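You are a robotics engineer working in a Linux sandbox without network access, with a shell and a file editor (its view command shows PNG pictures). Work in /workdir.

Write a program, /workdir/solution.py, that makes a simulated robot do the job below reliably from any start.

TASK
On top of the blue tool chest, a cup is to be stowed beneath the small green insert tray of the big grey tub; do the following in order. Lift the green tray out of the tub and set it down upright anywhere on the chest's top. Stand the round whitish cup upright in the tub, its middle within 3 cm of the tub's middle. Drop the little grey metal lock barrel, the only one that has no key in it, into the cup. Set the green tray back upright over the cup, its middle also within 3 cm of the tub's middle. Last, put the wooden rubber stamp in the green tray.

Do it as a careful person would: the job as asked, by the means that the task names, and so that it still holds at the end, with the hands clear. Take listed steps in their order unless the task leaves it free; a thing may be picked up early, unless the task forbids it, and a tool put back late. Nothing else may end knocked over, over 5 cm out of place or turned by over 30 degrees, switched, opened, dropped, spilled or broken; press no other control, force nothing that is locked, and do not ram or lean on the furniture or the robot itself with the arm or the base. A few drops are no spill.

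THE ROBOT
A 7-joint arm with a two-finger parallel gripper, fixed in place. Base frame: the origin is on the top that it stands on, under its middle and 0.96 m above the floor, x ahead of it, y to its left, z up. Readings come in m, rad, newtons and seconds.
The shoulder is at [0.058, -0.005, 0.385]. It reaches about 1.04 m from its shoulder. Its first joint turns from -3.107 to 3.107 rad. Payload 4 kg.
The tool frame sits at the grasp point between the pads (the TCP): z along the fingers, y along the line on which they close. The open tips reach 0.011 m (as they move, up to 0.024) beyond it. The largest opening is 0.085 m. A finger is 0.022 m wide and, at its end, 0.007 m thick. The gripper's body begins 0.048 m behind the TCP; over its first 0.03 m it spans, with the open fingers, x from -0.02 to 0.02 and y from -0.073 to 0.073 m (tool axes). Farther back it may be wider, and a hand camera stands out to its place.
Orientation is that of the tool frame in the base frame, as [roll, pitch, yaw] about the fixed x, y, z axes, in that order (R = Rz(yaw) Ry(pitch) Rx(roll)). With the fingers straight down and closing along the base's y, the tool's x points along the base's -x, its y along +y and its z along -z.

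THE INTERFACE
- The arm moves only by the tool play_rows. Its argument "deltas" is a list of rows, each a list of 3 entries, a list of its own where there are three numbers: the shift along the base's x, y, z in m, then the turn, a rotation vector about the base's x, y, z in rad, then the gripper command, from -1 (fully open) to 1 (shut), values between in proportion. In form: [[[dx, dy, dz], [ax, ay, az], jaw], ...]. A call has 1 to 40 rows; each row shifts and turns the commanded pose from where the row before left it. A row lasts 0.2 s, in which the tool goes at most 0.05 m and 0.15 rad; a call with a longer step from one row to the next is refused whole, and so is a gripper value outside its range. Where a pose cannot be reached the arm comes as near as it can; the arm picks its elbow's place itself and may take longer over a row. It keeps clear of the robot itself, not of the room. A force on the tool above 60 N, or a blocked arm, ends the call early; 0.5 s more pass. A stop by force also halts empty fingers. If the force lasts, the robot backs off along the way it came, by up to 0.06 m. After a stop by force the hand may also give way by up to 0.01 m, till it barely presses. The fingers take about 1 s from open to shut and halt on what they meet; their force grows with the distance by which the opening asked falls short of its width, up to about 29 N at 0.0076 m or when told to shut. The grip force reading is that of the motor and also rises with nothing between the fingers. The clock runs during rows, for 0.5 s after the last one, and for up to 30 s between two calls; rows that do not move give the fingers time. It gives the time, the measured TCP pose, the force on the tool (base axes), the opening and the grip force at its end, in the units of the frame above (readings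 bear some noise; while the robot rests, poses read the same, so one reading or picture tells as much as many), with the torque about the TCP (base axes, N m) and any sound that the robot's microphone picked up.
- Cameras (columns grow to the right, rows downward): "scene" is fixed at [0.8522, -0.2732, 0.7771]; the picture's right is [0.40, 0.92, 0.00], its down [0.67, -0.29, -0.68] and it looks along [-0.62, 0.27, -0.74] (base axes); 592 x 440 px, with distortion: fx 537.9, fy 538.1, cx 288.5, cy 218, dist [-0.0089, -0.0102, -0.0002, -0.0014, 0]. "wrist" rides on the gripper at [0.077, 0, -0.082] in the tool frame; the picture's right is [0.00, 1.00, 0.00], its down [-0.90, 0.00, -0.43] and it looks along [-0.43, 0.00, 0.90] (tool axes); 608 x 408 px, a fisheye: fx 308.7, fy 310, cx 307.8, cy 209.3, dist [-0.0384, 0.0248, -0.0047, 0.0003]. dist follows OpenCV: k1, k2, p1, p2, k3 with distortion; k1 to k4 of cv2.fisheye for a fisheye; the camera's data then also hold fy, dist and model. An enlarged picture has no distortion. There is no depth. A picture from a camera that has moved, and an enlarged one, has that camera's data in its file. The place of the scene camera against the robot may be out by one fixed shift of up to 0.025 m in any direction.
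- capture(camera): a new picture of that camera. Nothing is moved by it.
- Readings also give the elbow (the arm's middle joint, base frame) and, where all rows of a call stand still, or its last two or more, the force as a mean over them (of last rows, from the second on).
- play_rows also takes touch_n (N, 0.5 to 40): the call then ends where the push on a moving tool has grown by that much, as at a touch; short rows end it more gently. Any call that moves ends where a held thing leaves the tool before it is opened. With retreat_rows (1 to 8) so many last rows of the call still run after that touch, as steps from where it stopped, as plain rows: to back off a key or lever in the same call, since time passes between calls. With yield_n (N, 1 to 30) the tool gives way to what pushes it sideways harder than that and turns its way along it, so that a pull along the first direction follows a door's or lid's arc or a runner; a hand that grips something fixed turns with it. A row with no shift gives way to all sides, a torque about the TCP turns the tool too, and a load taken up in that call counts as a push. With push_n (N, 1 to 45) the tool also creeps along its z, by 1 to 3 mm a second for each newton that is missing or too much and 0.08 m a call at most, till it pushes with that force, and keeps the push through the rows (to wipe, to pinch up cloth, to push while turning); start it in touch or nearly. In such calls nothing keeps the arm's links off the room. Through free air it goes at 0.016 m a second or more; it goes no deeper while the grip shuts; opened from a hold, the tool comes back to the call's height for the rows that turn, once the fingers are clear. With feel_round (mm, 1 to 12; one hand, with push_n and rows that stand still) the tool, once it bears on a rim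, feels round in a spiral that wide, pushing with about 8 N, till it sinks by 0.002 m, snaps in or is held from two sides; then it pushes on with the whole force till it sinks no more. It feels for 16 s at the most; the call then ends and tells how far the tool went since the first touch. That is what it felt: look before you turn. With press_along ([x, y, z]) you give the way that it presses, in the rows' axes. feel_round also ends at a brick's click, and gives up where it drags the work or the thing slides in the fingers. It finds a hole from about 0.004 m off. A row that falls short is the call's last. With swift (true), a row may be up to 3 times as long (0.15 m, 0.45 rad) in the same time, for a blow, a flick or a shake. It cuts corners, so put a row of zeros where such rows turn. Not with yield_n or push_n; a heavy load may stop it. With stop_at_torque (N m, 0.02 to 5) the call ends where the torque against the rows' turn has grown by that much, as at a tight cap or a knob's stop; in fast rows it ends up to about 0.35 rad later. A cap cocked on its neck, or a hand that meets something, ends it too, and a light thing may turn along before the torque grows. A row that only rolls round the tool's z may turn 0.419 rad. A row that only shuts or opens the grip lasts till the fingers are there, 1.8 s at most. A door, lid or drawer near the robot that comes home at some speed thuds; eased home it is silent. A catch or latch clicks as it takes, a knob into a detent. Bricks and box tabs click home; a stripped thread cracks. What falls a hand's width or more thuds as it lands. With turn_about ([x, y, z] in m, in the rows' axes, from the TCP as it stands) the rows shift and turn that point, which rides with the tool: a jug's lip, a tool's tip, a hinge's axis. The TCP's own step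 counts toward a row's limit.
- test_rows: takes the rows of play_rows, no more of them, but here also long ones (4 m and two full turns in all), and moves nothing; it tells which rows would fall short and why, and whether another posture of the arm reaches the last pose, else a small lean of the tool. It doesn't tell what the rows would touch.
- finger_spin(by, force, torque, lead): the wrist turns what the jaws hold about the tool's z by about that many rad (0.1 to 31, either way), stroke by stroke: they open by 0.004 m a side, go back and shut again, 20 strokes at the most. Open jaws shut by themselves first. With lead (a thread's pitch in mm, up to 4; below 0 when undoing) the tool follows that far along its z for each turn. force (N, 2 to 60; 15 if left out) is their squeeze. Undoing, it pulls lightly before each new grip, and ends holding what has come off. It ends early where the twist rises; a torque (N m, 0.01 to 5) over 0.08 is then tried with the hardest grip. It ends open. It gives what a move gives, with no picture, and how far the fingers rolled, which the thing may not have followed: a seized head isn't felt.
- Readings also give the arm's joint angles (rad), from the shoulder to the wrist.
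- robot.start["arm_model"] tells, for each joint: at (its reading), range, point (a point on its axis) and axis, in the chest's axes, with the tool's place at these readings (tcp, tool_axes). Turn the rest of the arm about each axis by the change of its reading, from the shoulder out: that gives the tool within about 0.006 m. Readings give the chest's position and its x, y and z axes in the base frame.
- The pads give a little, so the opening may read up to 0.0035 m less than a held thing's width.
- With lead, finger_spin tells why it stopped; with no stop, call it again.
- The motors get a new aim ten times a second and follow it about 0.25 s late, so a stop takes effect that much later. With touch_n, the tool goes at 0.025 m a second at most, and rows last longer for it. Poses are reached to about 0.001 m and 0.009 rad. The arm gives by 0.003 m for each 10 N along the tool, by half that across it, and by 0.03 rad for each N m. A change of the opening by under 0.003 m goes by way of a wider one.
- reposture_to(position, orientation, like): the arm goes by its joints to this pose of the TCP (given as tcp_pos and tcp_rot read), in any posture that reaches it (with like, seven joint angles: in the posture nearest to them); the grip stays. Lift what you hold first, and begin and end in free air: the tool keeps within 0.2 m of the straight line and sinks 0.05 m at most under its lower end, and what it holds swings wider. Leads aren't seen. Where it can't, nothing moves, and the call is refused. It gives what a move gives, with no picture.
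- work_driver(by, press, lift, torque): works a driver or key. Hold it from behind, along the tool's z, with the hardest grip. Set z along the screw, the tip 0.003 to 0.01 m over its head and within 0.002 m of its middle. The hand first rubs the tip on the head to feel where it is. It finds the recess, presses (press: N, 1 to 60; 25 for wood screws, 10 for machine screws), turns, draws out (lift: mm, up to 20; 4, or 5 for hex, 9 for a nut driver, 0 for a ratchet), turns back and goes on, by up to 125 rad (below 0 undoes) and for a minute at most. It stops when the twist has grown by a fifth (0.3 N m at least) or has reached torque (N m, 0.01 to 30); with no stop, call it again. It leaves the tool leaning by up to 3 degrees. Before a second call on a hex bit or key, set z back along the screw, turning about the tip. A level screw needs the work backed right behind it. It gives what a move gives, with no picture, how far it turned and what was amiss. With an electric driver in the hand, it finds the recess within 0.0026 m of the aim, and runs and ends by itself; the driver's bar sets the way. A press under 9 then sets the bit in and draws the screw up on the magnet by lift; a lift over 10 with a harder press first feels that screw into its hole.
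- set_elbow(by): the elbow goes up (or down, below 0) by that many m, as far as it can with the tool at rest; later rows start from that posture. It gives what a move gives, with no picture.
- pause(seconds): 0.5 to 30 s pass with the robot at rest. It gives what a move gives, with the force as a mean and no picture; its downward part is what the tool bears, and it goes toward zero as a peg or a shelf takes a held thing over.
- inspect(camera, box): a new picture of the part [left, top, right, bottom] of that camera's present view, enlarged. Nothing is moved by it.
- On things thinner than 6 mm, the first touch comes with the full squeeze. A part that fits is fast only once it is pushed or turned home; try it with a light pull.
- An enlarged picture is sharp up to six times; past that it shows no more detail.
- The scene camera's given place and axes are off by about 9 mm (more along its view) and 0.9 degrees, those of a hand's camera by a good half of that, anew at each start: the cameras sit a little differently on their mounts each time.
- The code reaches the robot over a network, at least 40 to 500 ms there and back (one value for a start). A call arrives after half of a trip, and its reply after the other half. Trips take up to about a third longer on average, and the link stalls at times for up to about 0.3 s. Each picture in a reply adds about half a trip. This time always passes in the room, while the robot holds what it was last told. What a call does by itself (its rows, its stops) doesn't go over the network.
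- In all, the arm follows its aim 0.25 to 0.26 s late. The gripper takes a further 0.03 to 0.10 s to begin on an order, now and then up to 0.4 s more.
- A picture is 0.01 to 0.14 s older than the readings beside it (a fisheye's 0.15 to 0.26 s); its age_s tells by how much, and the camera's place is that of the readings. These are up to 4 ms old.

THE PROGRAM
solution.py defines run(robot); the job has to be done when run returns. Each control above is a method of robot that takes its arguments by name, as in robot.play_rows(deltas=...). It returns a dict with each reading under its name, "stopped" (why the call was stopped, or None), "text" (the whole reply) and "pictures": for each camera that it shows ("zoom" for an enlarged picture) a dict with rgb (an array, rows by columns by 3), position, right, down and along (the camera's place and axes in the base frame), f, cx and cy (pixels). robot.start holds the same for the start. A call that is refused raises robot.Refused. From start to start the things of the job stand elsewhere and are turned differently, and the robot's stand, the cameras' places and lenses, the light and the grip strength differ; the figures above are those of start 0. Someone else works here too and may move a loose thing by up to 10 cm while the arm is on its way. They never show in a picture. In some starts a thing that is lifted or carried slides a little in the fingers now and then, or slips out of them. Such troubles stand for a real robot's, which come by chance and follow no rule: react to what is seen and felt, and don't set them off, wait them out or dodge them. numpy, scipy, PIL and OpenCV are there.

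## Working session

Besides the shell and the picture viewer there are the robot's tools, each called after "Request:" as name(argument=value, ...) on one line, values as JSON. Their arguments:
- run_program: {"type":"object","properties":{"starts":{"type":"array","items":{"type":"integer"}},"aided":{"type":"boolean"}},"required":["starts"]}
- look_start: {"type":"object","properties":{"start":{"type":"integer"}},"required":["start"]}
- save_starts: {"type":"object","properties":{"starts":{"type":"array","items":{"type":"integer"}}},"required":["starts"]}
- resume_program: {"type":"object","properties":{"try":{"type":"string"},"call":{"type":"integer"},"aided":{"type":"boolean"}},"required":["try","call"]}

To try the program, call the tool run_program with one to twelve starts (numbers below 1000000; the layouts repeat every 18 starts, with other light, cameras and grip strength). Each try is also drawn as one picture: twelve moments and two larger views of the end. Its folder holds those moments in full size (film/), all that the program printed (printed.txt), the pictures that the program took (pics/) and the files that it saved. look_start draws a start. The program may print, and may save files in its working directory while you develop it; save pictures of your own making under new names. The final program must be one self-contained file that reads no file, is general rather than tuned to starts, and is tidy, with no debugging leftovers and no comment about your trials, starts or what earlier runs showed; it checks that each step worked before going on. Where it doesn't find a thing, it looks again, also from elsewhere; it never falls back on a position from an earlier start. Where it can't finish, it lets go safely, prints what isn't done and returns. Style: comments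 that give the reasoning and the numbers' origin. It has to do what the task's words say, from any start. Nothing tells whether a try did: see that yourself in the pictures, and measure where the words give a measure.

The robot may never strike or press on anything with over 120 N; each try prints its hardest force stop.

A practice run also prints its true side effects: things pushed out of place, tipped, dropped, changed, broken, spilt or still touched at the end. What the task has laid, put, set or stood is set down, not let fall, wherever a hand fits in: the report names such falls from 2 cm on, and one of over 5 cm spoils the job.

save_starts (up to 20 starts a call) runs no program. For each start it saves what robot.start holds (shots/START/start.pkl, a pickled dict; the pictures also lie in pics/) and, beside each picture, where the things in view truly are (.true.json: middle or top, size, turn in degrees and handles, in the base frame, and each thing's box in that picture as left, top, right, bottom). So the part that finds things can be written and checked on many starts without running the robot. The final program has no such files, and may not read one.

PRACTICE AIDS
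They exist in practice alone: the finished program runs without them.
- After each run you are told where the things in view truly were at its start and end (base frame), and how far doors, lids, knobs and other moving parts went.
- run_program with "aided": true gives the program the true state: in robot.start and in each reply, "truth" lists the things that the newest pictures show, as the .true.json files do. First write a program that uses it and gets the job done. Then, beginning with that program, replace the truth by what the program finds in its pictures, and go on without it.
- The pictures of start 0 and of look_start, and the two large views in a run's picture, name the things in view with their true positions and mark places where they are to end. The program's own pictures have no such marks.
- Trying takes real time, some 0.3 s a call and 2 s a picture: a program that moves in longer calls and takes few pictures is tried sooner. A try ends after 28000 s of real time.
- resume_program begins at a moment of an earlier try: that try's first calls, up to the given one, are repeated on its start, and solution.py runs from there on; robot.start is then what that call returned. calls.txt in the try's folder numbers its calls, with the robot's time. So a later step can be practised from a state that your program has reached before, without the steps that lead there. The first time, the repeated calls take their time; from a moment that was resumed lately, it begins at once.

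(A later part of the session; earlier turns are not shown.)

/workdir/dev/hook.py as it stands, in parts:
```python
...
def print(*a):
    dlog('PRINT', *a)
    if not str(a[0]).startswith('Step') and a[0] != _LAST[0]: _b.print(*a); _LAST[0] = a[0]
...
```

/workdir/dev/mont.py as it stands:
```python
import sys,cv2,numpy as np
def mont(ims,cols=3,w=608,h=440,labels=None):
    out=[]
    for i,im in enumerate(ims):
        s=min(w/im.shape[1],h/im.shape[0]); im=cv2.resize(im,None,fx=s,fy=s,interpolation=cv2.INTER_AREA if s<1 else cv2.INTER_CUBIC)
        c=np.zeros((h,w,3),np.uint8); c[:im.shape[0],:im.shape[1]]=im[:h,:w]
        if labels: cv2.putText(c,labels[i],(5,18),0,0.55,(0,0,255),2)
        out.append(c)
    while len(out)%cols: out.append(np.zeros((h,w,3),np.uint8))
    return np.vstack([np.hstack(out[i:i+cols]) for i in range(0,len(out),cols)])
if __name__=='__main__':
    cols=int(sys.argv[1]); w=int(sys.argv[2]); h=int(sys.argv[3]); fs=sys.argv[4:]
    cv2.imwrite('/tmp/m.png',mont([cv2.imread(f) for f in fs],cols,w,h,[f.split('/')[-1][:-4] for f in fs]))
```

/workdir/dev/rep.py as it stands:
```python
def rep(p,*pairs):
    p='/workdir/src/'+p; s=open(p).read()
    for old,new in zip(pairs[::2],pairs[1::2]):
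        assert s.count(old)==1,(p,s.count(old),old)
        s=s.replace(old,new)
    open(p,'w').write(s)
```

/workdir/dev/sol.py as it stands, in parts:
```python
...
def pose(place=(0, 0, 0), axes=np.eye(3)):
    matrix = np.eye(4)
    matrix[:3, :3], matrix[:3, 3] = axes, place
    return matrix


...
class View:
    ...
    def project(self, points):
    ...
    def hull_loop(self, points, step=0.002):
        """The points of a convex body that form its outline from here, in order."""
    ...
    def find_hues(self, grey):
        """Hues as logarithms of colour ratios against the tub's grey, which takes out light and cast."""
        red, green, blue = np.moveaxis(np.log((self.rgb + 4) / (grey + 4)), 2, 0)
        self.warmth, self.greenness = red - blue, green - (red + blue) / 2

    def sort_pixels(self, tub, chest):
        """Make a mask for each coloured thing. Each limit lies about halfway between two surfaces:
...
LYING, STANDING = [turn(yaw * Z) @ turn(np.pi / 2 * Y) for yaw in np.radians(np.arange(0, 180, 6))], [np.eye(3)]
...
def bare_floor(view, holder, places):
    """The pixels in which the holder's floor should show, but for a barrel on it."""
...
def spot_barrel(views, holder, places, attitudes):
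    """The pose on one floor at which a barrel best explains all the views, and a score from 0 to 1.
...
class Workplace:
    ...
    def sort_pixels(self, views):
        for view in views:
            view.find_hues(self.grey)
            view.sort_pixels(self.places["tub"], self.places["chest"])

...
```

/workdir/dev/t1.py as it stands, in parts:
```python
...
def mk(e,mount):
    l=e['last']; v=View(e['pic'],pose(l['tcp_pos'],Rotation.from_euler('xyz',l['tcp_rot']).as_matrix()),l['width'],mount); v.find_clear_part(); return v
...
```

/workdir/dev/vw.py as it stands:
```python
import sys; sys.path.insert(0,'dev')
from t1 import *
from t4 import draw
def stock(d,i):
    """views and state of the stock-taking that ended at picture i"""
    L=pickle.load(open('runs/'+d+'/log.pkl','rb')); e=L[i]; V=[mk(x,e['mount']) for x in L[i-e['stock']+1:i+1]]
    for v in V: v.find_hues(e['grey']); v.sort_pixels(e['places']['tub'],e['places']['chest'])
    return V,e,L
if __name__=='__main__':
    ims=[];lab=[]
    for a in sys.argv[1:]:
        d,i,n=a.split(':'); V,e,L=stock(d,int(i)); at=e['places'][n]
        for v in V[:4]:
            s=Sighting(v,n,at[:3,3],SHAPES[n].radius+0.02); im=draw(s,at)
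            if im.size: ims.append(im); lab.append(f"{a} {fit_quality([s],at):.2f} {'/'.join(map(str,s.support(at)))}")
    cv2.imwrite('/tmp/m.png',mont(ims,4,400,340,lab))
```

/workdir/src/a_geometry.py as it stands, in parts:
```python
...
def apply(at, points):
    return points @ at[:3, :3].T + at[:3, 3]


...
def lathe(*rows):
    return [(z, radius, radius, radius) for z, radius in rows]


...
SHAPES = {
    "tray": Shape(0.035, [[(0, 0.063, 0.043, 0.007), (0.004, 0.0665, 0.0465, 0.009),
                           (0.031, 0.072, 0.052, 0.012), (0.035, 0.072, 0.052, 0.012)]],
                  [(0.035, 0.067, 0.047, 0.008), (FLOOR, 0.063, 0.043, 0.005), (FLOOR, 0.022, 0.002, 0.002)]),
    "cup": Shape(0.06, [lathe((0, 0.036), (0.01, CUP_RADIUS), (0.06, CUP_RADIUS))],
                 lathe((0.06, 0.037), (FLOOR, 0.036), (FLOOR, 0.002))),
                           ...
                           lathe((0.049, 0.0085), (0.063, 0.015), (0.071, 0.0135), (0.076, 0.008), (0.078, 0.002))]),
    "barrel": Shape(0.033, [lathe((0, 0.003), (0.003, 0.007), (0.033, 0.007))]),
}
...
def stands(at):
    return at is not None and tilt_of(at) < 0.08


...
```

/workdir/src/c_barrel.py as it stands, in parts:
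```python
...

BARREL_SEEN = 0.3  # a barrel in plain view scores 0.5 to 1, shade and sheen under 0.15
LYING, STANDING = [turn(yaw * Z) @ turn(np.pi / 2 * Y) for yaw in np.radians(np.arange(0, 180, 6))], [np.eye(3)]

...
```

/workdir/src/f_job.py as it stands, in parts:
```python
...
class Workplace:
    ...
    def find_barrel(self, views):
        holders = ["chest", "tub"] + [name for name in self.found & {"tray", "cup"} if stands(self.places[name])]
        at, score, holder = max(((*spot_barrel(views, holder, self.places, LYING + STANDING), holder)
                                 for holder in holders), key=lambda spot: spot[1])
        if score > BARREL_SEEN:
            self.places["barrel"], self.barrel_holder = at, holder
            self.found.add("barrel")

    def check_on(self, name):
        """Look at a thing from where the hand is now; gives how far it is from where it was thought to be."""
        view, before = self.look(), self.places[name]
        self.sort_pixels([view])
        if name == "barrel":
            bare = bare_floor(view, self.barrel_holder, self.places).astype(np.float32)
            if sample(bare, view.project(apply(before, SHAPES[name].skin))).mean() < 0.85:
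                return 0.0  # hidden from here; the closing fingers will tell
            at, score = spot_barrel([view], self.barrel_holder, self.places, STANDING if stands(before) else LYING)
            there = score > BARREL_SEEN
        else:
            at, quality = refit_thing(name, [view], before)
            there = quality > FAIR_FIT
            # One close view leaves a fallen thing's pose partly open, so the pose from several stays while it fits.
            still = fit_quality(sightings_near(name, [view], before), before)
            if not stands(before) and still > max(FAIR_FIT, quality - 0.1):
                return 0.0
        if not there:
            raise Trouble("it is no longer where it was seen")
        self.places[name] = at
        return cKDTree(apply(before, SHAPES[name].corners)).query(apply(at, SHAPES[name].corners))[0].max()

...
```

```bash
cd /workdir && cat src/d_planning.py; cat dev/bar.py dev/breg.py dev/build.py; ls dev runs
```

```text
# ---------------------------------------------------------------- reach and routes

# From the arm's model.
SHOULDER, SHOULDER_HEIGHT = np.array([0.058, -0.005]), 0.385
UPPER_ARM, FOREARM, WRIST_TO_TCP = 0.4207, 0.3143, 0.3095
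NEAREST_WRIST = 0.26  # the elbow's limit keeps the wrist this far from the shoulder
MOST_BEND = 1.9  # the wrist bends by 2.04 at the most
MOST_SPIN = 2.2  # leaves the last joint (3.05 either way) enough in hand for a leaning tool
DOWN = turn(np.pi * X)


def arm_terms(tool):
    """A tool pose as the wrist's distance and bearing from the shoulder, the hand's spin, and its lean (x, y)."""
    along = tool[:3, 2]
    wrist = (tool[:3, 3] - WRIST_TO_TCP * along)[:2] - SHOULDER
    lean = np.cross(-Z, along)
    lean = lean * np.arccos(np.clip(-along[2], -1, 1)) / max(np.linalg.norm(lean), 1e-9)
    bearing = np.arctan2(wrist[1], wrist[0])
    return np.array([np.linalg.norm(wrist), bearing, wrap(yaw_of(turn(-lean) @ tool[:3, :3]) - bearing), *lean[:2]])


def tool_from(terms, height):
    distance, bearing, spin = terms[:3]
    axes = turn([*terms[3:], 0]) @ turn((bearing + spin) * Z) @ DOWN
    wrist = SHOULDER + distance * np.array([np.cos(bearing), np.sin(bearing)])
    return pose([*(wrist + WRIST_TO_TCP * axes[:2, 2]), height], axes)


def lean_of(tool):
    return np.pi - tilt_of(tool)


def backed_off(tool, by):
    return shifted(tool, -by * tool[:3, 2])


def hover_over(tool):
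    """Back along the fingers till their tips are above the tub's rim, and by 6 cm at the least."""
    return backed_off(tool, np.clip(0.15 - tool[2, 3], 0.06, 0.125))


def wrist_bend(tool):
    """The angle between forearm and hand when the elbow is up; endless where the arm is too short."""
    line = tool[:3, 3] - WRIST_TO_TCP * tool[:3, 2] - [*SHOULDER, SHOULDER_HEIGHT]
    length, pivot = np.linalg.norm(line), np.cross(Z, line)
    cosine = (FOREARM ** 2 + length ** 2 - UPPER_ARM ** 2) / (2 * FOREARM * length)
    if abs(cosine) > 0.97:
        return np.inf
    return np.arccos(turn(np.arccos(cosine) * pivot / np.linalg.norm(pivot)) @ line @ tool[:3, 2] / length)


def in_reach(tool):
    """Whether the arm gets there and to the hover over it. Past 1.15 of lean the hand would drag on the top."""
    return lean_of(tool) < 1.15 and all(
        distance > NEAREST_WRIST and abs(spin) < MOST_SPIN and wrist_bend(at) < MOST_BEND
        for at in (tool, hover_over(tool)) for distance, _, spin, _, _ in [arm_terms(at)])


def skyline(points):
    """A top map of the highest point within 15 mm, which covers all errors of seeing and of following."""
    heights = np.zeros((len(MAP_Y), len(MAP_X)), np.float32)
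    np.maximum.at(heights, map_cells(points), points[:, 2])
    return cv2.dilate(heights, cv2.getStructuringElement(cv2.MORPH_ELLIPSE, (13, 13)))


def map_cells(points):
    return tuple(np.clip(np.round((points[:, k] - axis[0]) / MAP_STEP).astype(int), 0, len(axis) - 1)
                 for k, axis in ((1, MAP_Y), (0, MAP_X)))


def route(start, goal, body, heights):
    """Tool poses from over the start to over the goal that keep a body (tool frame) above the heights.

    The wrist swings round the shoulder, so all stays in reach. The way climbs and sinks at 45 degrees
    and goes no higher than it must: whatever slips from the fingers then has the least way to fall.
    """
    first, last = arm_terms(start), arm_terms(goal)
    count = 2 + int(max(gap_xy(start, goal) / 0.01, np.linalg.norm((last - first)[1:]) / 0.06))
    tools = [tool_from(terms, 0) for terms in np.linspace(first, last, count)]
    needed = [np.max(heights[map_cells(points)] - points[:, 2]) for points in (apply(at, body) for at in tools)]
    needed = np.maximum(needed, np.linspace(start[2, 3], goal[2, 3], count))
    # Ten millimetres a step also bounds the climb where the tool only turns.
    steps = np.abs(np.arange(count)[:, None] - np.arange(count))
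    return [shifted(at, z * Z) for at, z in zip(tools, np.max(needed - 0.01 * steps, axis=1))]


# ---------------------------------------------------------------- grips

# `tool` is the pose to close in; `held` is the tool's pose in the thing's frame once it hangs in the fingers.
Grip = namedtuple("Grip", "tool held opening width cost")
TRAY_FLARE = 0.12  # the pads stand the tray's flared wall along themselves, which tips it by this much


def pinches(name, walls):
    """Ways to hold a thing, in its own frame, in which `walls` are the two directions of the walls round it.

    Each gives the point between the pads, the closing axis, the fingers' direction, how far the tips go
    past the point, the opening to come with, the width between the pads, and a cost.
    """
    if name == "tray":
        # A short wall leaves the knuckles room in the tub; the tips stop 3 mm above the tray's floor.
        for out, side, (swing, slide) in itertools.product(
                (X, Y), (1, -1), [*itertools.product((0, 0.25, -0.25, 0.5, -0.5), (0, 0.02, -0.02))]):
            wall, past = (0.0665 if out is X else 0.0465), 0.013 - 0.016 * abs(swing)
            yield (side * wall * out + slide * np.cross(Z, out) + 0.0025 * Z, side * out, turn(swing * out) @ -Z,
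                   past, 0.03, 0.003, 2 * abs(swing) + 15 * abs(slide) + 0.3 * (out is Y))
    elif name == "cup":
        # With 81 mm it is too wide for the jaws, so it is taken by the wall, or by both ends if it has fallen.
        for angle, swing in itertools.product(np.arange(24) * np.pi / 12, (0, 0.3, -0.3)):
            out = turn(angle * Z) @ X
            yield 0.0388 * out + 0.015 * Z, out, turn(swing * out) @ -Z, 0.015, 0.03, 0.0055, 2 * abs(swing)
        for angle, (opening, shift) in itertools.product(
                np.arange(36) * np.pi / 18, ((FULL_OPENING, 0), (0.072, 0), (0.072, 0.003), (0.072, -0.003))):
            out = turn(angle * Z) @ X
            yield 0.032 * out + shift * Z, Z, -out, 0.007, opening, 0.06, 30 * (FULL_OPENING - opening + abs(shift))
    elif name == "stamp":
        for angle, swing in itertools.product(np.arange(12) * np.pi / 12, (0, 0.3, -0.3, 0.6, -0.6)):
            across = turn(angle * Z) @ Y
            yield 0.024 * Z, across, turn(swing * across) @ -Z, 0.024, 0.055, 0.03, 2 * abs(swing) + 0.2 * np.sin(angle)
        # A fallen stamp is taken by the neck, close to its heavy block, or else by the knob.
        for angle, swing, (z, width, cost) in itertools.product(
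                np.arange(24) * np.pi / 12, (0, 0.3, -0.3), ((0.0, 0.016, 0.3), (0.024, 0.03, 0.8))):
            across = turn(angle * Z) @ Y
            along = turn(swing * across) @ np.cross(across, Z)
            yield z * Z, across, along, 0.012, width + 0.026, width, cost + abs(swing)
    else:
        # Beside a wall the fingers close along that wall, however the barrel lies, and slide or swing off it.
        # The pads' lowest corner goes to 1.5 mm above the floor (8 mm if it stands), under the point that is aimed at.
        down = np.cross(walls[1], walls[0])
        depth, square = (0.0085, [[1, 1], [1, -1]] @ walls / np.sqrt(2)) if abs(down[2]) > 0.5 else (0.0055, [Y])
        for across, slack, slide, swing in itertools.product(
                (*square, *walls), (0.018, 0.012, 0.007), (0, 0.5, -0.5, 1, -1), np.arange(-4, 5) * 0.2):
            width = 0.014 * np.hypot(*across[:2]) + 0.033 * abs(across[2])
            offset = slide * (0.003 + 0.007 * abs(np.cross(down, across)[2])) + 0.012 * swing
            yield (offset * np.cross(across, down), across, turn(swing * across) @ down,
                   (depth - 0.011 * np.sin(abs(swing))) / np.cos(swing), width + slack, width,
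                   3 * abs(swing) + 4 * np.sqrt(abs(across[2])) + 60 * (0.018 - slack) + 0.6 * abs(slide))


def grips(name, at, holder):
    """All grips on the thing at that pose that the arm can reach, the cheapest first."""
    found = []
    for point, closing, along, past, opening, width, cost in pinches(name, holder[:3, :2].T @ at[:3, :3]):
        for sign, flare in itertools.product((1, -1), (TRAY_FLARE, 0) if name == "tray" else (0,)):
            axes = np.c_[np.cross(sign * closing, along), sign * closing, along]
            # The tray is gripped along its wall where there is room for that lean, and else straight down.
            tool, held = (pose(point, turn(lean * np.cross(Z, closing)) @ axes) @ pose((past - tip_reach(width)) * Z)
                          for lean in (flare, TRAY_FLARE * (name == "tray")))
            tool = at @ tool
            if in_reach(tool):
                found.append(Grip(tool, held, opening, width, cost + lean_of(tool) + 0.1 * abs(arm_terms(tool)[2])
                                  + 0.3 * (name == "tray" and not flare)))
    return sorted(found, key=lambda grip: grip.cost)


def tightness(tool, openings, points):
    """A cost for lack of room round the hand: none from 12 mm on, endless under 3 mm (the error of seeing)."""
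    room = min(room_for_hand(tool, opening, points) for opening in openings)
    return np.inf if room < 0.003 else max(0, 0.012 - room) / 0.006


def plans(name, at, holder, goals, others, failed):
    """Workable pairs of a grip and a goal, the best first. `goals(grip)` lists poses for the thing, with costs."""
    own, queue, ticket = apply(at, SHAPES[name].skin), [], itertools.count()
    for grip in grips(name, at, holder):
        while queue and queue[0][0] <= grip.cost:
            yield heapq.heappop(queue)[2:]
        if room_for_hand(grip.tool, grip.opening, own) < 0.002:
            continue
        cost = grip.cost + tightness(grip.tool, (grip.opening, grip.width), others)
        cost += sum(np.linalg.norm((grip.tool - tool)[:3] * [0.05, 0.05, 0.05, 1]) < 0.015 for tool in failed)
        if np.isfinite(cost):
            extra, goal = best_goal(name, grip, goals, others)
            if goal is not None:
                heapq.heappush(queue, (cost + extra, next(ticket), grip, goal))
    for entry in sorted(queue):
        yield entry[2:]


def best_goal(name, grip, goals, others):
    spin, best = arm_terms(grip.tool)[2], (np.inf, None)
    options = [(cost + 0.1 * abs(arm_terms(goal @ grip.held)[2] - spin), goal)
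               for goal, cost in goals(grip) if in_reach(goal @ grip.held)]
    for cost, goal in sorted(options, key=lambda option: option[0]):
        if cost >= best[0]:
            break
        cost += tightness(goal @ grip.held, (release_opening(name, grip),), others)
        if cost < best[0]:
            best = (cost, goal)
    return best


def release_opening(name, grip):
    """In the cup there is room for only 5 mm a side."""
    return grip.width + 0.01 if name == "barrel" else grip.opening


def free_spots(name, attitudes, near, chest, others):
    """Poses on the bare mat, with costs: 4 cm all round leaves the fingers room, and nearer is better."""
    grid = np.stack(np.meshgrid(MAP_X, MAP_Y, [0]), axis=-1)[:, :, 0]
    bare = (outside_by(within(chest, grid), *CHEST_HALF, 0.001) <= 0).astype(np.uint8)
    bare[map_cells(others)] = 0
    free = cv2.distanceTransform(bare, cv2.DIST_L2, 5) * MAP_STEP
    places = grid[::4, ::4][free[::4, ::4] > 0.02]
    places = places[np.linalg.norm(places[:, :2] - SHOULDER, axis=1) > NEAREST_WRIST]
    spots = []
    for axes in attitudes:
        body = SHAPES[name].skin[::9] @ axes.T
        room = free[map_cells((places[:, None] + body).reshape(-1, 3))].reshape(len(places), len(body)).min(axis=1)
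        costs = np.maximum(0, 0.04 - room) / 0.015 + 2 * np.linalg.norm(places[:, :2] - near[:2], axis=1)
        costs[room < 0.008] = np.inf
        for _ in range(3):  # a few that lie apart, since the hand may not fit or reach at the first
            if np.isfinite(costs.min(initial=np.inf)):
                place = places[costs.argmin()]
                spots.append((pose(place - SHAPES[name].lowest(pose(axes=axes)) * Z, axes), costs.min()))
                costs[np.linalg.norm(places - place, axis=1) < 0.04] = np.inf
    return spots


def righting_way(at, others):
    """Tool poses in which shut fingers roll a lying cup up on to its bottom, or None if there is no room.

    They press on its top, right over the edge on which it tips (10 mm from its bottom), and follow that
    spot round the edge. Its middle is over the edge at 0.63 rad; from 0.9 on it only follows the fingers down.
    """
    ahead = -at[:3, 2] * [1, 1, 0] / np.linalg.norm(at[:2, 2])
    edge, pivot = at[:3, 3] + 0.02 * ahead - CUP_RADIUS * Z, np.cross(Z, ahead)
    wall = apply(at, SHAPES["cup"].skin[::3]) - edge
    swept = [apply(pose(edge, turn(angle * pivot)), wall) for angle in (0.8, 1.57)]
    if cKDTree(others[others[:, 2] > edge[2] + 0.005]).query(np.vstack(swept))[0].min() < 0.002:
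        return None
    # It is the fingers' rear edge, 11 mm from their middle, that stays on the cup; it overlaps the wall by 4 mm.
    spots = [edge + turn(angle * pivot) @ (2 * CUP_RADIUS * Z - 0.004 * ahead) + 0.011 * ahead + tip_reach(0) * Z
             for angle in np.linspace(0, 0.9, 10)]
    for side in (ahead, -ahead):
        tools = [pose(spot, np.c_[side, np.cross(-Z, side), -Z]) for spot in spots + [spots[-1] + 0.02 * (ahead + Z)]]
        if all(in_reach(tool) and np.isfinite(tightness(tool, (0,), others)) for tool in tools):
            return tools
    return None
import sys; sys.path.insert(0,'dev')
from vw import *
ims=[];lab=[]
for a in sys.argv[1:]:
    d,i,h=a.split(':'); V,e,L=stock(d,int(i)); P=e['places']
    at,q=spot_barrel(V,h,P,LYING+STANDING); c=at[:3,3]
    for v in V[:4]:
        im=v.picture['rgb'].copy(); b=bare_floor(v,h,P)
        im[b^cv2.erode(b.astype(np.uint8),np.ones((3,3))).astype(bool)]=(255,0,0)
        x,y=v.project(c).astype(int); x=np.clip(x,45,563); y=np.clip(y,35,373)
        im=cv2.resize(im[y-35:y+35,x-45:x+45],None,fx=4,fy=4,interpolation=cv2.INTER_CUBIC)
        cv2.polylines(im,[((v.project(v.hull_loop(apply(at,SHAPES['barrel'].corners)))-[x-45,y-35]+0.37)*4).astype(np.int32)],True,(255,255,0))
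        ims.append(im[...,::-1]); lab.append(f"{a} {q:.2f}")
cv2.imwrite('/tmp/m.png',mont(ims,4,360,280,lab))
import sys,glob; sys.path.insert(0,'dev')
from vw import *
import collections
R=collections.defaultdict(list); t0=time.time(); n=0
for d in sorted(sum([glob.glob('runs/%s*'%a) for a in sys.argv[1:]],[])):
    d=d[5:]; L=pickle.load(open('runs/'+d+'/log.pkl','rb')); seen=collections.Counter()
    for i,e in enumerate(L):
        if 'stock' not in e: continue
        T=[t for x in L[i-e['stock']+1:i+1] for t in x['truth'] if t['name']=='torn-seal barrel']
        if not T or e['places']['tray'][2,3]>0.07: continue
        t=T[-1]; c=np.array(t['centre']); key=(tuple(np.round(c,2)),e['stock'],tuple(np.round(e['places']['cup'][:2,3],1)))
        seen[key]+=1
        if seen[key]>1: continue
        V=[mk(x,e['mount']) for x in L[i-e['stock']+1:i+1]]; P=e['places']
        for v in V: v.find_hues(e['grey']); v.sort_pixels(P['tub'],P['chest'])
        H=[h for h in ('cup','tray','tub','chest') if h in ('tub','chest') or stands(P[h])]
        true=[h for h in H if lies_over(c,h,P)][0]; n+=1
        for h in H:
            at,q=spot_barrel(V,h,P,LYING+STANDING)
            if h!=true: R['false '+h].append((round(q,2),f'{d}:{i}')); continue
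            R[h].append((round(q,2),f'{d}:{i}'))
            up=t['tilt']<20 or t['tilt']>160
            err=np.round((at[:3,3]-c)*1000).astype(int).tolist() if at is not None else None
            if at is None or q<0.35 or max(map(abs,err))>4 or up!=stands(at) or up: print(f'{d}:{i}',len(V),h,'q %.2f'%q,err,'up',up,at is not None and stands(at),flush=True)
for k,a in sorted(R.items()):
    a.sort(reverse=k.startswith('false')); print(k,len(a),'med',a[len(a)//2][0],a[:3])
print((time.time()-t0)/n,'s each')
import glob,sys
s=''.join(open(f).read() for f in sorted(glob.glob('/workdir/src/*.py')))
open('/workdir/dev/sol.py','w').write(s)
if len(sys.argv)>1:
    if sys.argv[1]!='final': s+=open('/workdir/dev/hook.py').read().replace('FAULTS = None','FAULTS = '+sys.argv[1])
    open('/workdir/solution.py','w').write(s)
dev:
aided_v1.py
bar.py
breg.py
brief.sh
build.py
c_barrel_old.py
cal0.py
chk.py
col.py
col2.py
col3.py
exp1.py
geo.py
grid.py
hook.py
mc.py
mont.py
mounts.pkl
moves.py
p1.py
p2.py
p3.py
p4.py
reg.py
reg2.py
reg3.py
rep.py
setups.pkl
slides.py
sol.py
summ.py
t1.py
t10.py
t2.py
t3.py
t4.py
t5.py
t6.py
t7.py
t8.py
t9.py
vw.py

runs:
002_start0
003_start0
004_start0
005_start0
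005_start1
005_start3
005_start5
006_start1
006_start10
006_start11
006_start12
006_start13
006_start14
006_start2
006_start4
006_start6
006_start7
006_start8
006_start9
007_start5
008_start0
009_start0
009_start1
010_start10
010_start11
010_start12
010_start13
010_start2
010_start3
010_start4
010_start5
010_start6
010_start7
010_start8
010_start9
011_start15
011_start16
011_start17
011_start18
011_start19
011_start20
011_start21
011_start22
012_start15
013_start15
014_start17
015_start20
016_start18
017_start17
018_start16
019_start16
020_start16
021_start16
022_start16
023_start23
023_start24
023_start25
023_start26
023_start27
023_start28
024_start23
024_start24
024_start27
024_start29
024_start30
025_start23
025_start24
025_start27
025_start29
025_start30
025_start31
```

```bash
cd /workdir && cat dev/hook.py dev/chk.py dev/vw.py dev/summ.py dev/brief.sh dev/rep.py
```

```text
# ======== development hook (never in the final program)
import pickle as _pk, time as _t, traceback as _tb, builtins as _b
FAULTS = None
_F = open('log.txt', 'w'); _LOG = []; _N = {'parts tray': 'tray', 'spare pot': 'cup', 'torn-seal barrel': 'barrel', 'rubber stamp': 'stamp', 'key tote': 'tub'}
_TRUE = {}; _LAST = ['']
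def dlog(*a): _F.write(' '.join(map(str, a)) + '\n'); _F.flush()
def print(*a):
    dlog('PRINT', *a)
    if not str(a[0]).startswith('Step') and a[0] != _LAST[0]: _b.print(*a); _LAST[0] = a[0]
def _fmt(at): return f"{np.round(at[:3,3],3).tolist()} yaw {np.degrees(yaw_of(at)):.0f} tilt {np.degrees(tilt_of(at)):.0f}"
def _err(n, at):
    t = _TRUE.get(n)
    return '' if not t else f" ERR {np.round((at[:3,3]-t['centre'])*1000).astype(int).tolist()} true tilt {t['tilt']}"
class _Proxy:
    def __init__(s, r): s._r = r; s.start = r.start; s.Refused = r.Refused; s.n = 0
    def _note(s, x):
        for t in x.get('truth', []):
            if t['name'] in _N and 'centre' in t: _TRUE[_N[t['name']]] = t
    def play_rows(s, **k):
        x = s._r.play_rows(**k); s.n += 1; s.last = {a: b for a, b in x.items() if a not in ('truth', 'pictures', 'text')}
        dlog(f"  [{s.n}] t{x['time']} rows {len(k['deltas'])}{' T' if 'touch_n' in k else ''} tcp {x['tcp_pos']} {x['tcp_rot']} w {x['width']} F {x['contact_force']}", x['stopped'] or '', x.get('heard', ''))
        return x
    def test_rows(s, **k):
        x = s._r.test_rows(**k); s.n += 1
        if 'fall short' in x['text']: dlog('  TEST', x['text'][:300])
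        return x
    def capture(s, **k):
        x = s._r.capture(**k); s.n += 1; s._note(x)
        _LOG.append(dict(tag='', pic=x['pictures']['wrist'], truth=x.get('truth', []), last=s.last)); dlog(f'  [{s.n}] picture {len(_LOG)-1}')
        return x
def _wrap(cls, name, after):
    f = getattr(cls, name)
    def g(self, *a, **k):
        t0 = _t.process_time(); r = f(self, *a, **k); after(self, r, _t.process_time() - t0, *a); return r
    setattr(cls, name, g)
def _stock(s, r, dt, views):
    _LOG[-1].update(stock=len(views), places=dict(s.places), found=set(s.found), mount=s.mount, grey=s.grey)
    dlog(f'STOCK {len(views)} views {dt:.1f}s found', sorted(s.found), s.barrel_holder)
    for n, at in s.places.items():
        if n != 'chest': dlog('     ', n, _fmt(at), _err(n, at))
_wrap(Workplace, 'take_stock', _stock)
_wrap(Workplace, 'get_bearings', lambda s, r, dt: dlog('MOUNT', np.round(s.mount, 4), 'chest', _fmt(s.places['chest'])))
_wrap(Workplace, 'check_on', lambda s, r, dt, n: dlog(f'CHECK {n} moved {r*1000:.1f}', _fmt(s.places[n]), _err(n, s.places[n])))
_wrap(Job, 'plan', lambda s, r, dt, n, g, *a: dlog(f'PLAN {n} {g.__name__} {dt:.1f}s', r and f"grip {_fmt(r[0].tool)} open {r[0].opening} cost {r[0].cost:.2f} goal {_fmt(r[1])} tool {_fmt(r[1] @ r[0].held)}"))
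def _trace(name):
    f = globals()[name]
    def g(*a, **k):
        r = f(*a, **k)
        if name != 'spot_barrel' or r[1] > 0.1: dlog(f"    {name} {a[0] if isinstance(a[0], str) else a[1] if name == 'spot_barrel' else ''} q {r[-1]:.2f}")
        return r
    globals()[name] = g
for _n in ('refit_thing', 'search_thing', 'spot_barrel', 'fit_tub'): _trace(_n)
def _inject(p):
    if FAULTS.get('done'):
        ji = Job.__init__
        def init(s, r): ji(s, r); s.set_down |= set(FAULTS['done'])
        Job.__init__ = init; return
    Job.ROUNDS = FAULTS.get('rounds', Job.ROUNDS)
    rng = np.random.default_rng(int(p.start['pictures']['wrist']['rgb'].sum()) + FAULTS.get('seed', 0))
    st = dict(job=None, name=None, left=list(rng.choice(FAULTS['slip'], FAULTS.get('n', 1))) if FAULTS.get('slip') else [], moves=FAULTS.get('move', 0))
    co = Job.close_on
    def close_on(s, name, grip): co(s, name, grip); st.update(job=s, name=name)
    Job.close_on = close_on
    play = p.play_rows
    def play_rows(**k):
        j = st['job']; rows = k['deltas']
        if j and j.arm.holding and 'touch_n' not in k and len(rows) > 6 and st['name'] in st['left'] and (st['name'] != 'tray' or j.cup_stowed() or rng.random() < 0.5):
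            st['left'].remove(st['name']); n = int(rng.integers(3, len(rows) - 2)); x = play(deltas=rows[:n])
            z = [0, 0, 0]; play(deltas=[[z, z, 1 - 2 * min(0.085, x['width'] + 0.025) / 0.085]] * 5); x = play(deltas=[[z, z, 1]] * 6)
            dlog('INJECT slip', st['name'], x['tcp_pos']); x['stopped'] = 'the held thing left the tool' if x['width'] < 0.001 else None
            return x
        return play(**k)
    p.play_rows = play_rows
    wo = Job.work_on
    def work_on(s, name, goals):
        if st['moves'] and rng.random() < 0.3 and name in s.place.found:
            at = s.place.places[name]; sh = dict(SHAPES)[name]
            for _ in range(200):
                a = rng.uniform(0, 6.28); new = pose(at[:3, 3] + rng.uniform(0.01, 0.1) * np.array([np.cos(a), np.sin(a), 0]), turn(rng.uniform(-.5, .5) * Z) @ at[:3, :3])
                if cKDTree(s.place.points_of(but=[name])[:, :2][s.place.points_of(but=[name])[:, 2] > 0.008]).query(apply(new, sh.skin)[:, :2])[0].min() > 0.004 and lies_over(new[:3, 3], 'chest', s.place.places):
                    st['moves'] -= 1; s.place.places[name] = new; dlog('INJECT belief', name, _fmt(new)); break
        return wo(s, name, goals)
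    Job.work_on = work_on
_run = run
def run(robot):
    p = _Proxy(robot)
    if FAULTS: _inject(p)
    try: _run(p)
    except Exception: print(_tb.format_exc()); raise
    finally: _pk.dump(_LOG, open('log.pkl', 'wb'))
import sys; sys.path.insert(0,'dev')
from vw import *
ims=[];lab=[]
for a in sys.argv[1:]:
    d,i,n=a.split(':'); i=int(i); L=pickle.load(open('runs/'+d+'/log.pkl','rb')); e=[x for x in L[:i] if 'stock' in x][-1]
    v=mk(L[i],e['mount']); v.find_hues(e['grey']); v.sort_pixels(e['places']['tub'],e['places']['chest']); b=e['places'][n]
    at,q=refit_thing(n,[v],b); s=Sighting(v,n,b[:3,3],SHAPES[n].radius+0.02)
    ims+=[draw(s,b,crop=False),draw(s,at,crop=False)]; lab+=[a+' before %.2f'%fit_quality([s],b),'after %.2f'%q]
cv2.imwrite('/tmp/m.png',mont(ims,2,760,510,lab))
import sys; sys.path.insert(0,'dev')
from t1 import *
from t4 import draw
def stock(d,i):
    """views and state of the stock-taking that ended at picture i"""
    L=pickle.load(open('runs/'+d+'/log.pkl','rb')); e=L[i]; V=[mk(x,e['mount']) for x in L[i-e['stock']+1:i+1]]
    for v in V: v.find_hues(e['grey']); v.sort_pixels(e['places']['tub'],e['places']['chest'])
    return V,e,L
if __name__=='__main__':
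    ims=[];lab=[]
    for a in sys.argv[1:]:
        d,i,n=a.split(':'); V,e,L=stock(d,int(i)); at=e['places'][n]
        for v in V[:4]:
            s=Sighting(v,n,at[:3,3],SHAPES[n].radius+0.02); im=draw(s,at)
            if im.size: ims.append(im); lab.append(f"{a} {fit_quality([s],at):.2f} {'/'.join(map(str,s.support(at)))}")
    cv2.imwrite('/tmp/m.png',mont(ims,4,400,340,lab))
import sys,glob,re,numpy as np,collections
Q=collections.defaultdict(list)
for d in sorted(glob.glob('runs/%s_*'%sys.argv[1]),key=lambda d:int(d.split('start')[1])):
    T=open(d+'/log.txt').read().split('\n')
    errs=[max(abs(int(v)) for v in re.search(r'ERR \[(.*?)\]',l).group(1).split(',')) for l in T if l.startswith('CHECK') and 'ERR' in l]
    stock=[int(l.split()[1]) for l in T if l.startswith('STOCK')]
    for i,l in enumerate(T):
        m=re.match(r'\s+(refit_thing|spot_barrel|search_thing) (\w+) q (.*)',l)
        if m: Q[(m[1],m[2],'check' if T[i+1].startswith('CHECK') else 'stock')].append((float(m[3]),d[5:],i+1))
    cal=[l.split()[-1] for l in T if 'fit_tub' in l][:6]
    print(d[5:],'cal',' '.join(cal),'views',stock,'check err',max(errs,default=None),'moved',[l.split()[1]+l.split()[3] for l in T if l.startswith('CHECK') and float(l.split()[3])>6],'tests',sum('TEST' in l for l in T),'thud',sum('thud' in l for l in T))
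if len(sys.argv)>2:
  for k in sorted(Q):
    a=sorted(Q[k]); print(k,len(a),'med',a[len(a)//2][0],a[:3])
#!/bin/bash
# brief.sh run pattern-to-start lines
awk "/$2/{f=1} f" runs/$1/log.txt | grep -v "spot_barrel\|fit_tub\|  tub \|refit_thing\|picture\|PRINT Step" | grep "${4:-.}" | cut -c1-190 | head -${3:-30}
def rep(p,*pairs):
    p='/workdir/src/'+p; s=open(p).read()
    for old,new in zip(pairs[::2],pairs[1::2]):
        assert s.count(old)==1,(p,s.count(old),old)
        s=s.replace(old,new)
    open(p,'w').write(s)
```

```bash
cd /workdir && export OMP_NUM_THREADS=1 && python3 - <<'E'
import sys; sys.path.insert(0,'dev')
from rep import rep
rep('a_geometry.py','''[lathe((0, 0.003), (0.003, 0.007), (0.033, 0.007))]),''','''[lathe((0, 0.006), (0.002, 0.007), (0.031, 0.007), (0.033, 0.006))]),''')
E
python3 dev/build.py
cat > dev/bchk.py <<'E'
import sys,glob,re; sys.path.insert(0,'dev')
from vw import *
out=[]
for d in sorted(sum([glob.glob('runs/%s*'%a) for a in sys.argv[1:]],[])):
    T=open(d+'/log.txt').read().split('\n'); L=pickle.load(open(d+'/log.pkl','rb')); pic=None; prev=None; n=0
    for l in T:
        m=re.search(r'picture (\d+)',l)
        if m: pic=int(m[1])
        if l.startswith('STOCK'): holder=l.split()[-1]; prev=None
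        if l.startswith('CHECK barrel'):
            n+=1
            if n>6: break
            e=[x for x in L[:pic] if 'stock' in x][-1]; P=dict(e['places'])
            v=mk(L[pic],e['mount']); v.find_hues(e['grey']); v.sort_pixels(P['tub'],P['chest'])
            t=[t for t in L[pic]['truth'] if t['name']=='torn-seal barrel']
            if prev is None:
                i=[k for k,x in enumerate(L[:pic]) if 'stock' in x][-1]
                V=[mk(x,e['mount']) for x in L[i-e['stock']+1:i+1]]
                for w in V: w.find_hues(e['grey']); w.sort_pixels(P['tub'],P['chest'])
                prev=spot_barrel(V,holder,P,LYING+STANDING)[0]; k='hover'
            else: k='close'
            at,q=spot_barrel([v],holder,P,STANDING if stands(prev) else LYING)
            if at is None or not t: print(d[5:],pic,holder,'none'); continue
            mv=cKDTree(apply(prev,SHAPES['barrel'].corners)).query(apply(at,SHAPES['barrel'].corners))[0].max()
            err=(at[:3,3]-t[0]['centre'])@at[:3,:3]*1000
            print(d[5:],pic,holder,k,'q %.2f moved %.1f across %.1f along %.1f yaw %.0f'%(q,mv*1000,err[1],err[2],np.degrees(np.arctan2(at[1,2],at[0,2]))),t[0].get('turn'),flush=True)
            prev=at
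E
timeout 560 python3 dev/bchk.py 010 025
```

```text
010_start10 12 chest hover q 0.59 moved 1.0 across -0.5 along -0.4 yaw 174 None
010_start10 13 chest close q 0.55 moved 2.8 across -0.5 along 0.5 yaw 0 None
010_start11 12 chest hover q 0.58 moved 1.0 across -0.5 along -0.4 yaw 174 None
010_start11 13 chest close q 0.57 moved 3.2 across -0.5 along -0.5 yaw 0 None
010_start12 12 chest hover q 0.59 moved 1.4 across -0.5 along -0.4 yaw 174 None
010_start12 13 chest close q 0.57 moved 1.4 across 0.5 along 0.4 yaw 174 None
010_start13 12 chest hover q 0.58 moved 1.0 across -0.4 along 0.5 yaw 174 None
010_start13 13 chest close q 0.56 moved 1.4 across 0.7 along 1.4 yaw 174 None
010_start2 14 chest hover q 0.58 moved 3.2 across -1.0 along -0.5 yaw 0 None
010_start2 15 chest close q 0.56 moved 1.0 across -1.0 along 0.5 yaw 0 None
010_start3 12 chest hover q 0.59 moved 2.4 across 0.5 along -2.0 yaw 0 None
010_start3 13 chest close q 0.56 moved 1.0 across 0.5 along -1.0 yaw 0 None
010_start4 12 chest hover q 0.60 moved 3.2 across 1.5 along -2.0 yaw 0 None
010_start4 13 chest close q 0.55 moved 1.0 across 1.5 along -1.0 yaw 0 None
010_start5 12 chest hover q 0.60 moved 0.0 across -1.4 along 0.7 yaw 174 None
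010_start5 13 chest close q 0.56 moved 1.8 across 1.5 along -0.5 yaw 0 None
010_start6 12 chest hover q 0.56 moved 1.4 across -0.5 along -0.4 yaw 174 None
010_start6 13 chest close q 0.53 moved 1.0 across -0.7 along -1.4 yaw 174 None
010_start7 12 chest hover q 0.58 moved 2.2 across -1.4 along 0.7 yaw 174 None
010_start7 13 chest close q 0.58 moved 2.8 across 0.5 along -0.5 yaw 0 None
010_start8 12 chest hover q 0.60 moved 2.2 across 0.2 along 2.0 yaw 174 None
010_start8 13 chest close q 0.55 moved 1.4 across 1.1 along 0.9 yaw 174 None
010_start9 12 chest hover q 0.59 moved 3.2 across 0.5 along -3.0 yaw 0 None
010_start9 13 chest close q 0.55 moved 1.0 across 0.5 along -2.0 yaw 0 None
025_start23 13 chest hover q 0.57 moved 4.1 across 0.7 along 0.2 yaw 174 None
025_start23 14 chest close q 0.52 moved 1.8 across -0.7 along -0.2 yaw 0 None
025_start23 19 chest hover q 0.56 moved 3.6 across 0.8 along 1.2 yaw 174 None
025_start23 20 chest close q 0.58 moved 0.0 across 0.8 along 1.2 yaw 174 None
025_start23 21 chest close q 0.54 moved 1.0 across 0.7 along 0.2 yaw 174 None
025_start23 26 chest hover q 0.57 moved 2.8 across 0.7 along 0.2 yaw 174 None
025_start24 18 chest hover q 0.58 moved 2.2 across 0.3 along 2.5 yaw 174 None
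025_start24 19 chest close q 0.52 moved 2.2 across 1.0 along 0.4 yaw 174 None
025_start24 24 chest hover q 0.56 moved 2.2 across 0.3 along 2.5 yaw 174 None
025_start24 25 chest close q 0.51 moved 2.2 across 1.0 along 0.4 yaw 174 None
025_start24 30 chest hover q 0.57 moved 1.0 across 1.2 along 1.4 yaw 174 None
025_start24 31 chest close q 0.53 moved 1.0 across 1.0 along 0.4 yaw 174 None
025_start27 18 chest hover q 0.60 moved 2.4 across 1.5 along -2.0 yaw 0 None
025_start27 19 chest close q 0.60 moved 1.8 across -1.3 along 2.1 yaw 174 None
025_start27 20 chest close q 0.56 moved 3.0 across 0.5 along -1.0 yaw 0 None
025_start27 25 chest hover q 0.62 moved 0.0 across 2.1 along -2.6 yaw 12 None
025_start27 26 chest close q 0.64 moved 1.0 across 1.1 along -2.8 yaw 12 None
025_start27 37 tub hover q 0.60 moved 3.1 across 0.5 along -2.4 yaw 18 None
025_start29 12 chest hover q 0.57 moved 2.2 across -0.2 along 3.0 yaw 174 None
025_start29 13 chest close q 0.58 moved 1.4 across 0.7 along 1.9 yaw 174 None
025_start29 14 chest close q 0.55 moved 1.0 across 0.6 along 0.9 yaw 174 None
025_start29 19 tray hover q 0.37 moved 1.0 across -0.1 along -0.5 yaw 6 None
025_start29 20 tray none
025_start29 25 tray hover q 0.39 moved 6.8 across -1.3 along -1.3 yaw 0 None
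025_start30 12 chest hover q 0.58 moved 2.2 across 0.2 along 2.0 yaw 174 None
025_start30 13 chest close q 0.58 moved 2.8 across -1.0 along -2.0 yaw 0 None
025_start30 14 chest close q 0.55 moved 1.0 across -1.0 along -1.0 yaw 0 None
025_start31 18 chest hover q 0.58 moved 1.0 across -1.4 along 0.7 yaw 174 None
025_start31 19 chest close q 0.58 moved 0.0 across -1.4 along 0.7 yaw 174 None
025_start31 20 chest close q 0.55 moved 3.0 across 0.5 along 0.5 yaw 0 None
025_start31 25 tray hover q 0.47 moved 1.4 across 0.8 along 4.7 yaw 0 None
025_start31 26 tray close q 0.49 moved 2.8 across 1.3 along 4.9 yaw 6 None
025_start31 31 tub hover q 0.57 moved 1.4 across -0.3 along -0.4 yaw 84 None
```

```bash
cd /workdir && export OMP_NUM_THREADS=1 && cat > /tmp/v.py <<'E'
import sys; sys.path.insert(0,'dev')
from vw import *
d,i,h=sys.argv[1].split(':'); V,e,L=stock(d,int(i)); P=e['places']
T=[t for x in L[int(i)-e['stock']+1:int(i)+1] for t in x['truth'] if t['name']=='torn-seal barrel']; print(T[-1]); c=np.array(T[-1]['centre'])
print(spot_barrel(V,h,P,LYING+STANDING), P[h])
ims=[];lab=[]
for v in V:
    im=v.picture['rgb'].copy(); b=bare_floor(v,h,P)
    im[b^cv2.erode(b.astype(np.uint8),np.ones((3,3))).astype(bool)]=(255,0,0)
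    x,y=v.project(c).astype(int); x=np.clip(x,60,548); y=np.clip(y,50,358)
    im=cv2.resize(im[y-50:y+50,x-60:x+60],None,fx=4,fy=4,interpolation=cv2.INTER_CUBIC)
    cv2.polylines(im,[((v.project(v.hull_loop(apply(pose(c),SHAPES['barrel'].corners)))-[x-60,y-50]+0.37)*4).astype(np.int32)],True,(255,255,0))
    ims.append(im[...,::-1]); lab.append('')
cv2.imwrite('/tmp/m.png',mont(ims,3,480,400,lab))
E
python3 /tmp/v.py 025_start30:74:cup
```

```text
{'name': 'torn-seal barrel', 'centre': [0.416, 0.068, 0.024], 'size': [0.014, 0.014, 0.033], 'yaw': -117.0, 'tilt': 0, 'foot_top_z': [0.008, 0.041]}
(array([[1.        , 0.        , 0.        , 0.41590198],
       [0.        , 1.        , 0.        , 0.07756984],
       [0.        , 0.        , 1.        , 0.02462047],
       [0.        , 0.        , 0.        , 1.        ]]), 0.21698229014873505) [[ 1.19604356e-01 -9.92821635e-01  2.49906489e-06  3.89695694e-01]
 [ 9.92821635e-01  1.19604356e-01 -6.59535121e-08  5.53692912e-02]
 [-2.33418972e-07  2.48901401e-06  1.00000000e+00  3.41204800e-02]
 [ 0.00000000e+00  0.00000000e+00  0.00000000e+00  1.00000000e+00]]
```

View /tmp/m.png

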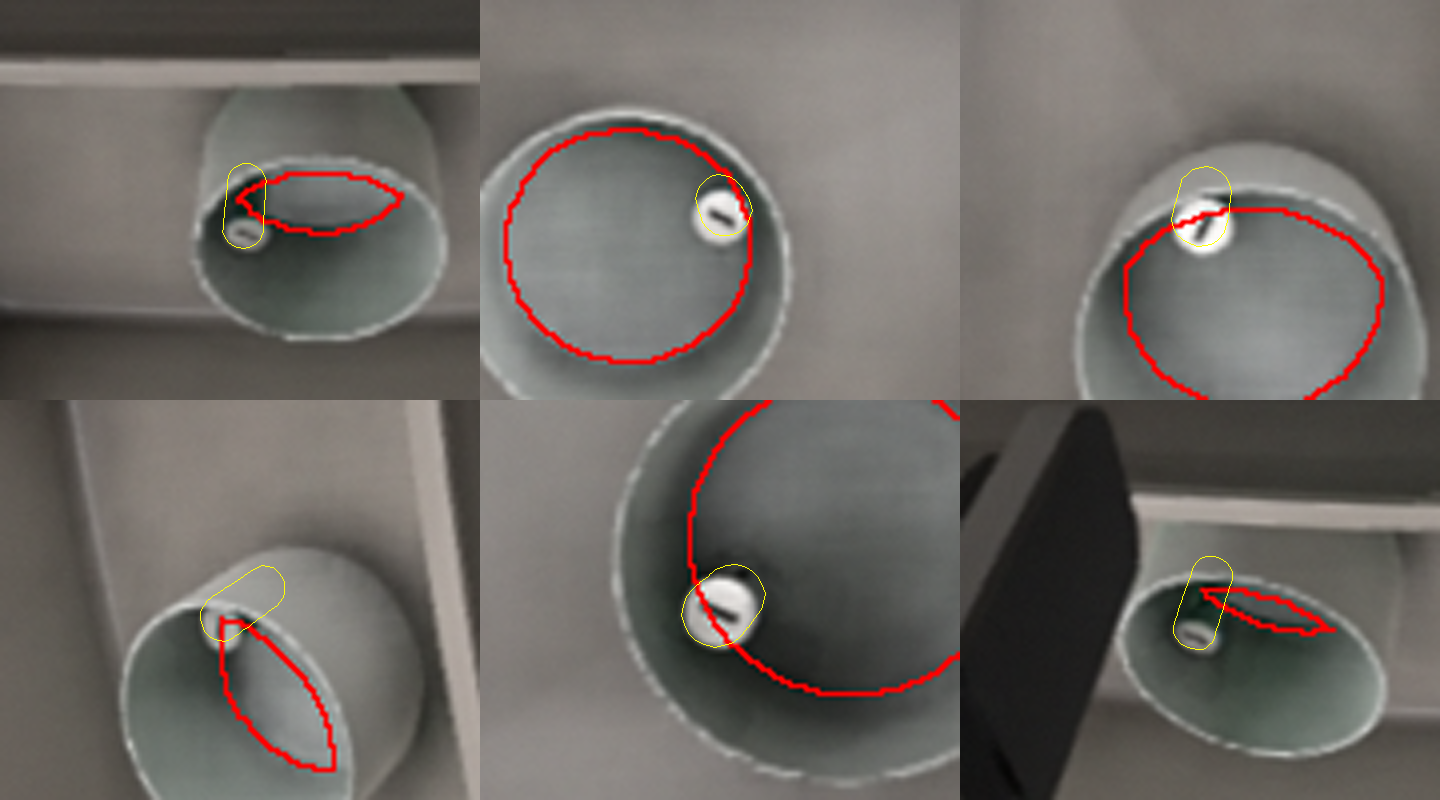

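```bash
cd /workdir && export OMP_NUM_THREADS=1 && grep -n "INJECT\|PRINT\|PLAN barrel" runs/025_start30/log.txt | cut -c1-220 | head -30; cat dev/t1.py | head -40; (timeout 500 python3 dev/breg.py 023 024 025 > /tmp/b0.txt; tail -9 /tmp/b0.txt)
```

```text
27:PRINT Step: set the tray down on the chest.
58:PRINT Step: stand the cup in the tub.
89:PRINT Step: drop the barrel into the cup.
90:PLAN barrel into_cup 1.3s grip [0.268, -0.223, 0.025] yaw -6 tilt 180 open 0.021 cost 0.73 goal [0.394, 0.056, 0.035] yaw -106 tilt 90 tool [0.394, 0.056, 0.053] yaw 45 tilt 180
95:PLAN barrel into_cup 1.6s grip [0.264, -0.221, 0.025] yaw 0 tilt 180 open 0.021 cost 0.74 goal [0.394, 0.056, 0.035] yaw 16 tilt 90 tool [0.394, 0.056, 0.053] yaw 45 tilt 180
109:INJECT slip barrel [0.3934, 0.024, 0.1239]
110:PRINT That did not work: it slipped from the fingers.
157:PRINT Step: drop the barrel into the cup.
158:PRINT That did not work: it is nowhere to be seen.
205:PRINT Step: drop the barrel into the cup.
206:PRINT That did not work: it is nowhere to be seen.
253:PRINT Step: drop the barrel into the cup.
254:PRINT That did not work: it is nowhere to be seen.
301:PRINT Step: drop the barrel into the cup.
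302:PRINT That did not work: it is nowhere to be seen.
349:PRINT Step: drop the barrel into the cup.
350:PRINT That did not work: it is nowhere to be seen.
397:PRINT Step: drop the barrel into the cup.
398:PRINT That did not work: it is nowhere to be seen.
445:PRINT Step: drop the barrel into the cup.
446:PRINT That did not work: it is nowhere to be seen.
493:PRINT Step: drop the barrel into the cup.
494:PRINT That did not work: it is nowhere to be seen.
541:PRINT Step: drop the barrel into the cup.
542:PRINT That did not work: it is nowhere to be seen.
590:PRINT Stopped: 10 rounds did not suffice to drop the barrel into the cup. Not done: drop the barrel into the cup; set the tray over the cup; put the stamp in the tray.
import sys,pickle,glob,time; sys.path.insert(0,'dev')
from sol import *
from mont import mont
N={'tray':'parts tray','cup':'spare pot','barrel':'torn-seal barrel','stamp':'rubber stamp','tub':'key tote','chest':'tool chest top'}
def truth(e,n):
    t=[t for t in e['truth'] if t['name']==N[n]]
    return t[0] if t else None
def mk(e,mount):
    l=e['last']; v=View(e['pic'],pose(l['tcp_pos'],Rotation.from_euler('xyz',l['tcp_rot']).as_matrix()),l['width'],mount); v.find_clear_part(); return v
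def setup(d):
    L=pickle.load(open(d+'/log.pkl','rb'))
    V=[mk(e,np.zeros(6)) for e in L[:3]]
    t0=time.time(); tub=search_tub(V[1:2]); t1=time.time()
    r=tub.copy()
    tub,mount,q=fit_tub(V,tub,np.zeros(6),True)
    grey=tub_grey(V,tub)
    for v in V: v.find_clear_part(); v.find_hues(grey)
    t2=time.time(); chest=search_chest(V); t3=time.time()
    t=truth(L[0],'tub'); c=np.array(t.get('centre',t.get('top')))
    print(d[5:],'rough',np.round((r[:2,3]-c[:2])*1000),'tub',np.round((tub[:2,3]-c[:2])*1000,1),round(np.degrees(yaw_of(tub)),1),'q',round(q,2),'mount',np.round(mount[:3]*1000,1),np.round(np.degrees(mount[3:]),2),'chest',np.round((chest[:2,3]-(c[:2]+[-0.165,-0.10]))*1000),round(np.degrees(yaw_of(chest)),1),'t %.1f %.1f %.1f'%(t1-t0,t2-t1,t3-t2))
    return tub,mount,grey,chest
if __name__=='__main__':
    S={d:setup(d) for d in sorted(glob.glob('runs/00[56]_*'))}
    pickle.dump(S,open('dev/setups.pkl','wb'))
chest 71 med 0.65 [(0.0, '023_start23:43'), (0.15, '024_start24:38'), (0.19, '023_start24:32')]
cup 9 med 0.51 [(0.2, '025_start30:18'), (0.21, '025_start30:16'), (0.25, '025_start30:20')]
false chest 58 med 0.0 [(0.21, '023_start24:16'), (0.2, '024_start24:20'), (0.2, '023_start24:20')]
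false cup 120 med 0.0 [(0.0, '025_start31:7'), (0.0, '025_start31:34'), (0.0, '025_start31:30')]
false tray 90 med 0.0 [(0.25, '025_start24:17'), (0.24, '024_start24:7'), (0.24, '024_start24:16')]
false tub 114 med 0.0 [(0.23, '024_start23:7'), (0.11, '025_start24:3'), (0.11, '023_start24:3')]
tray 34 med 0.52 [(0.31, '024_start24:47'), (0.38, '023_start23:27'), (0.38, '023_start24:43')]
tub 15 med 0.58 [(0.0, '024_start30:23'), (0.0, '024_start30:29'), (0.07, '025_start27:28')]
0.8545815020568611 s each
```

```bash
cd /workdir && export OMP_NUM_THREADS=1 && python3 - <<'E'
import sys; sys.path.insert(0,'dev')
from rep import rep
rep('c_barrel.py','''BARREL_SEEN = 0.3  # a barrel in plain view scores 0.5 to 1, shade and sheen under 0.15
''','''# A barrel in plain view scores 0.45 to 0.7, shade and sheen up to 0.25. In the cup nothing else scores at
# all, and of a barrel that stands on end by its wall only the top shows, which gives 0.2.
BARREL_SEEN = {"chest": 0.3, "tub": 0.3, "tray": 0.3, "cup": 0.12}
''')
rep('f_job.py','''        at, score, holder = max(((*spot_barrel(views, holder, self.places, LYING + STANDING), holder)
                                 for holder in holders), key=lambda spot: spot[1])
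        if score > BARREL_SEEN:
            self.places["barrel"], self.barrel_holder = at, holder
            self.found.add("barrel")
''','''        best = 0.0
        for holder in holders:
            at, score = spot_barrel(views, holder, self.places, LYING + STANDING)
            if score > max(best, BARREL_SEEN[holder]):
                best, self.places["barrel"], self.barrel_holder = score, at, holder
                self.found.add("barrel")
''','there = score > BARREL_SEEN\n','there = score > BARREL_SEEN[self.barrel_holder]\n')
E
python3 dev/build.py None && python3 -c "import ast;ast.parse(open('solution.py').read())"
```

```text
(no output)
```

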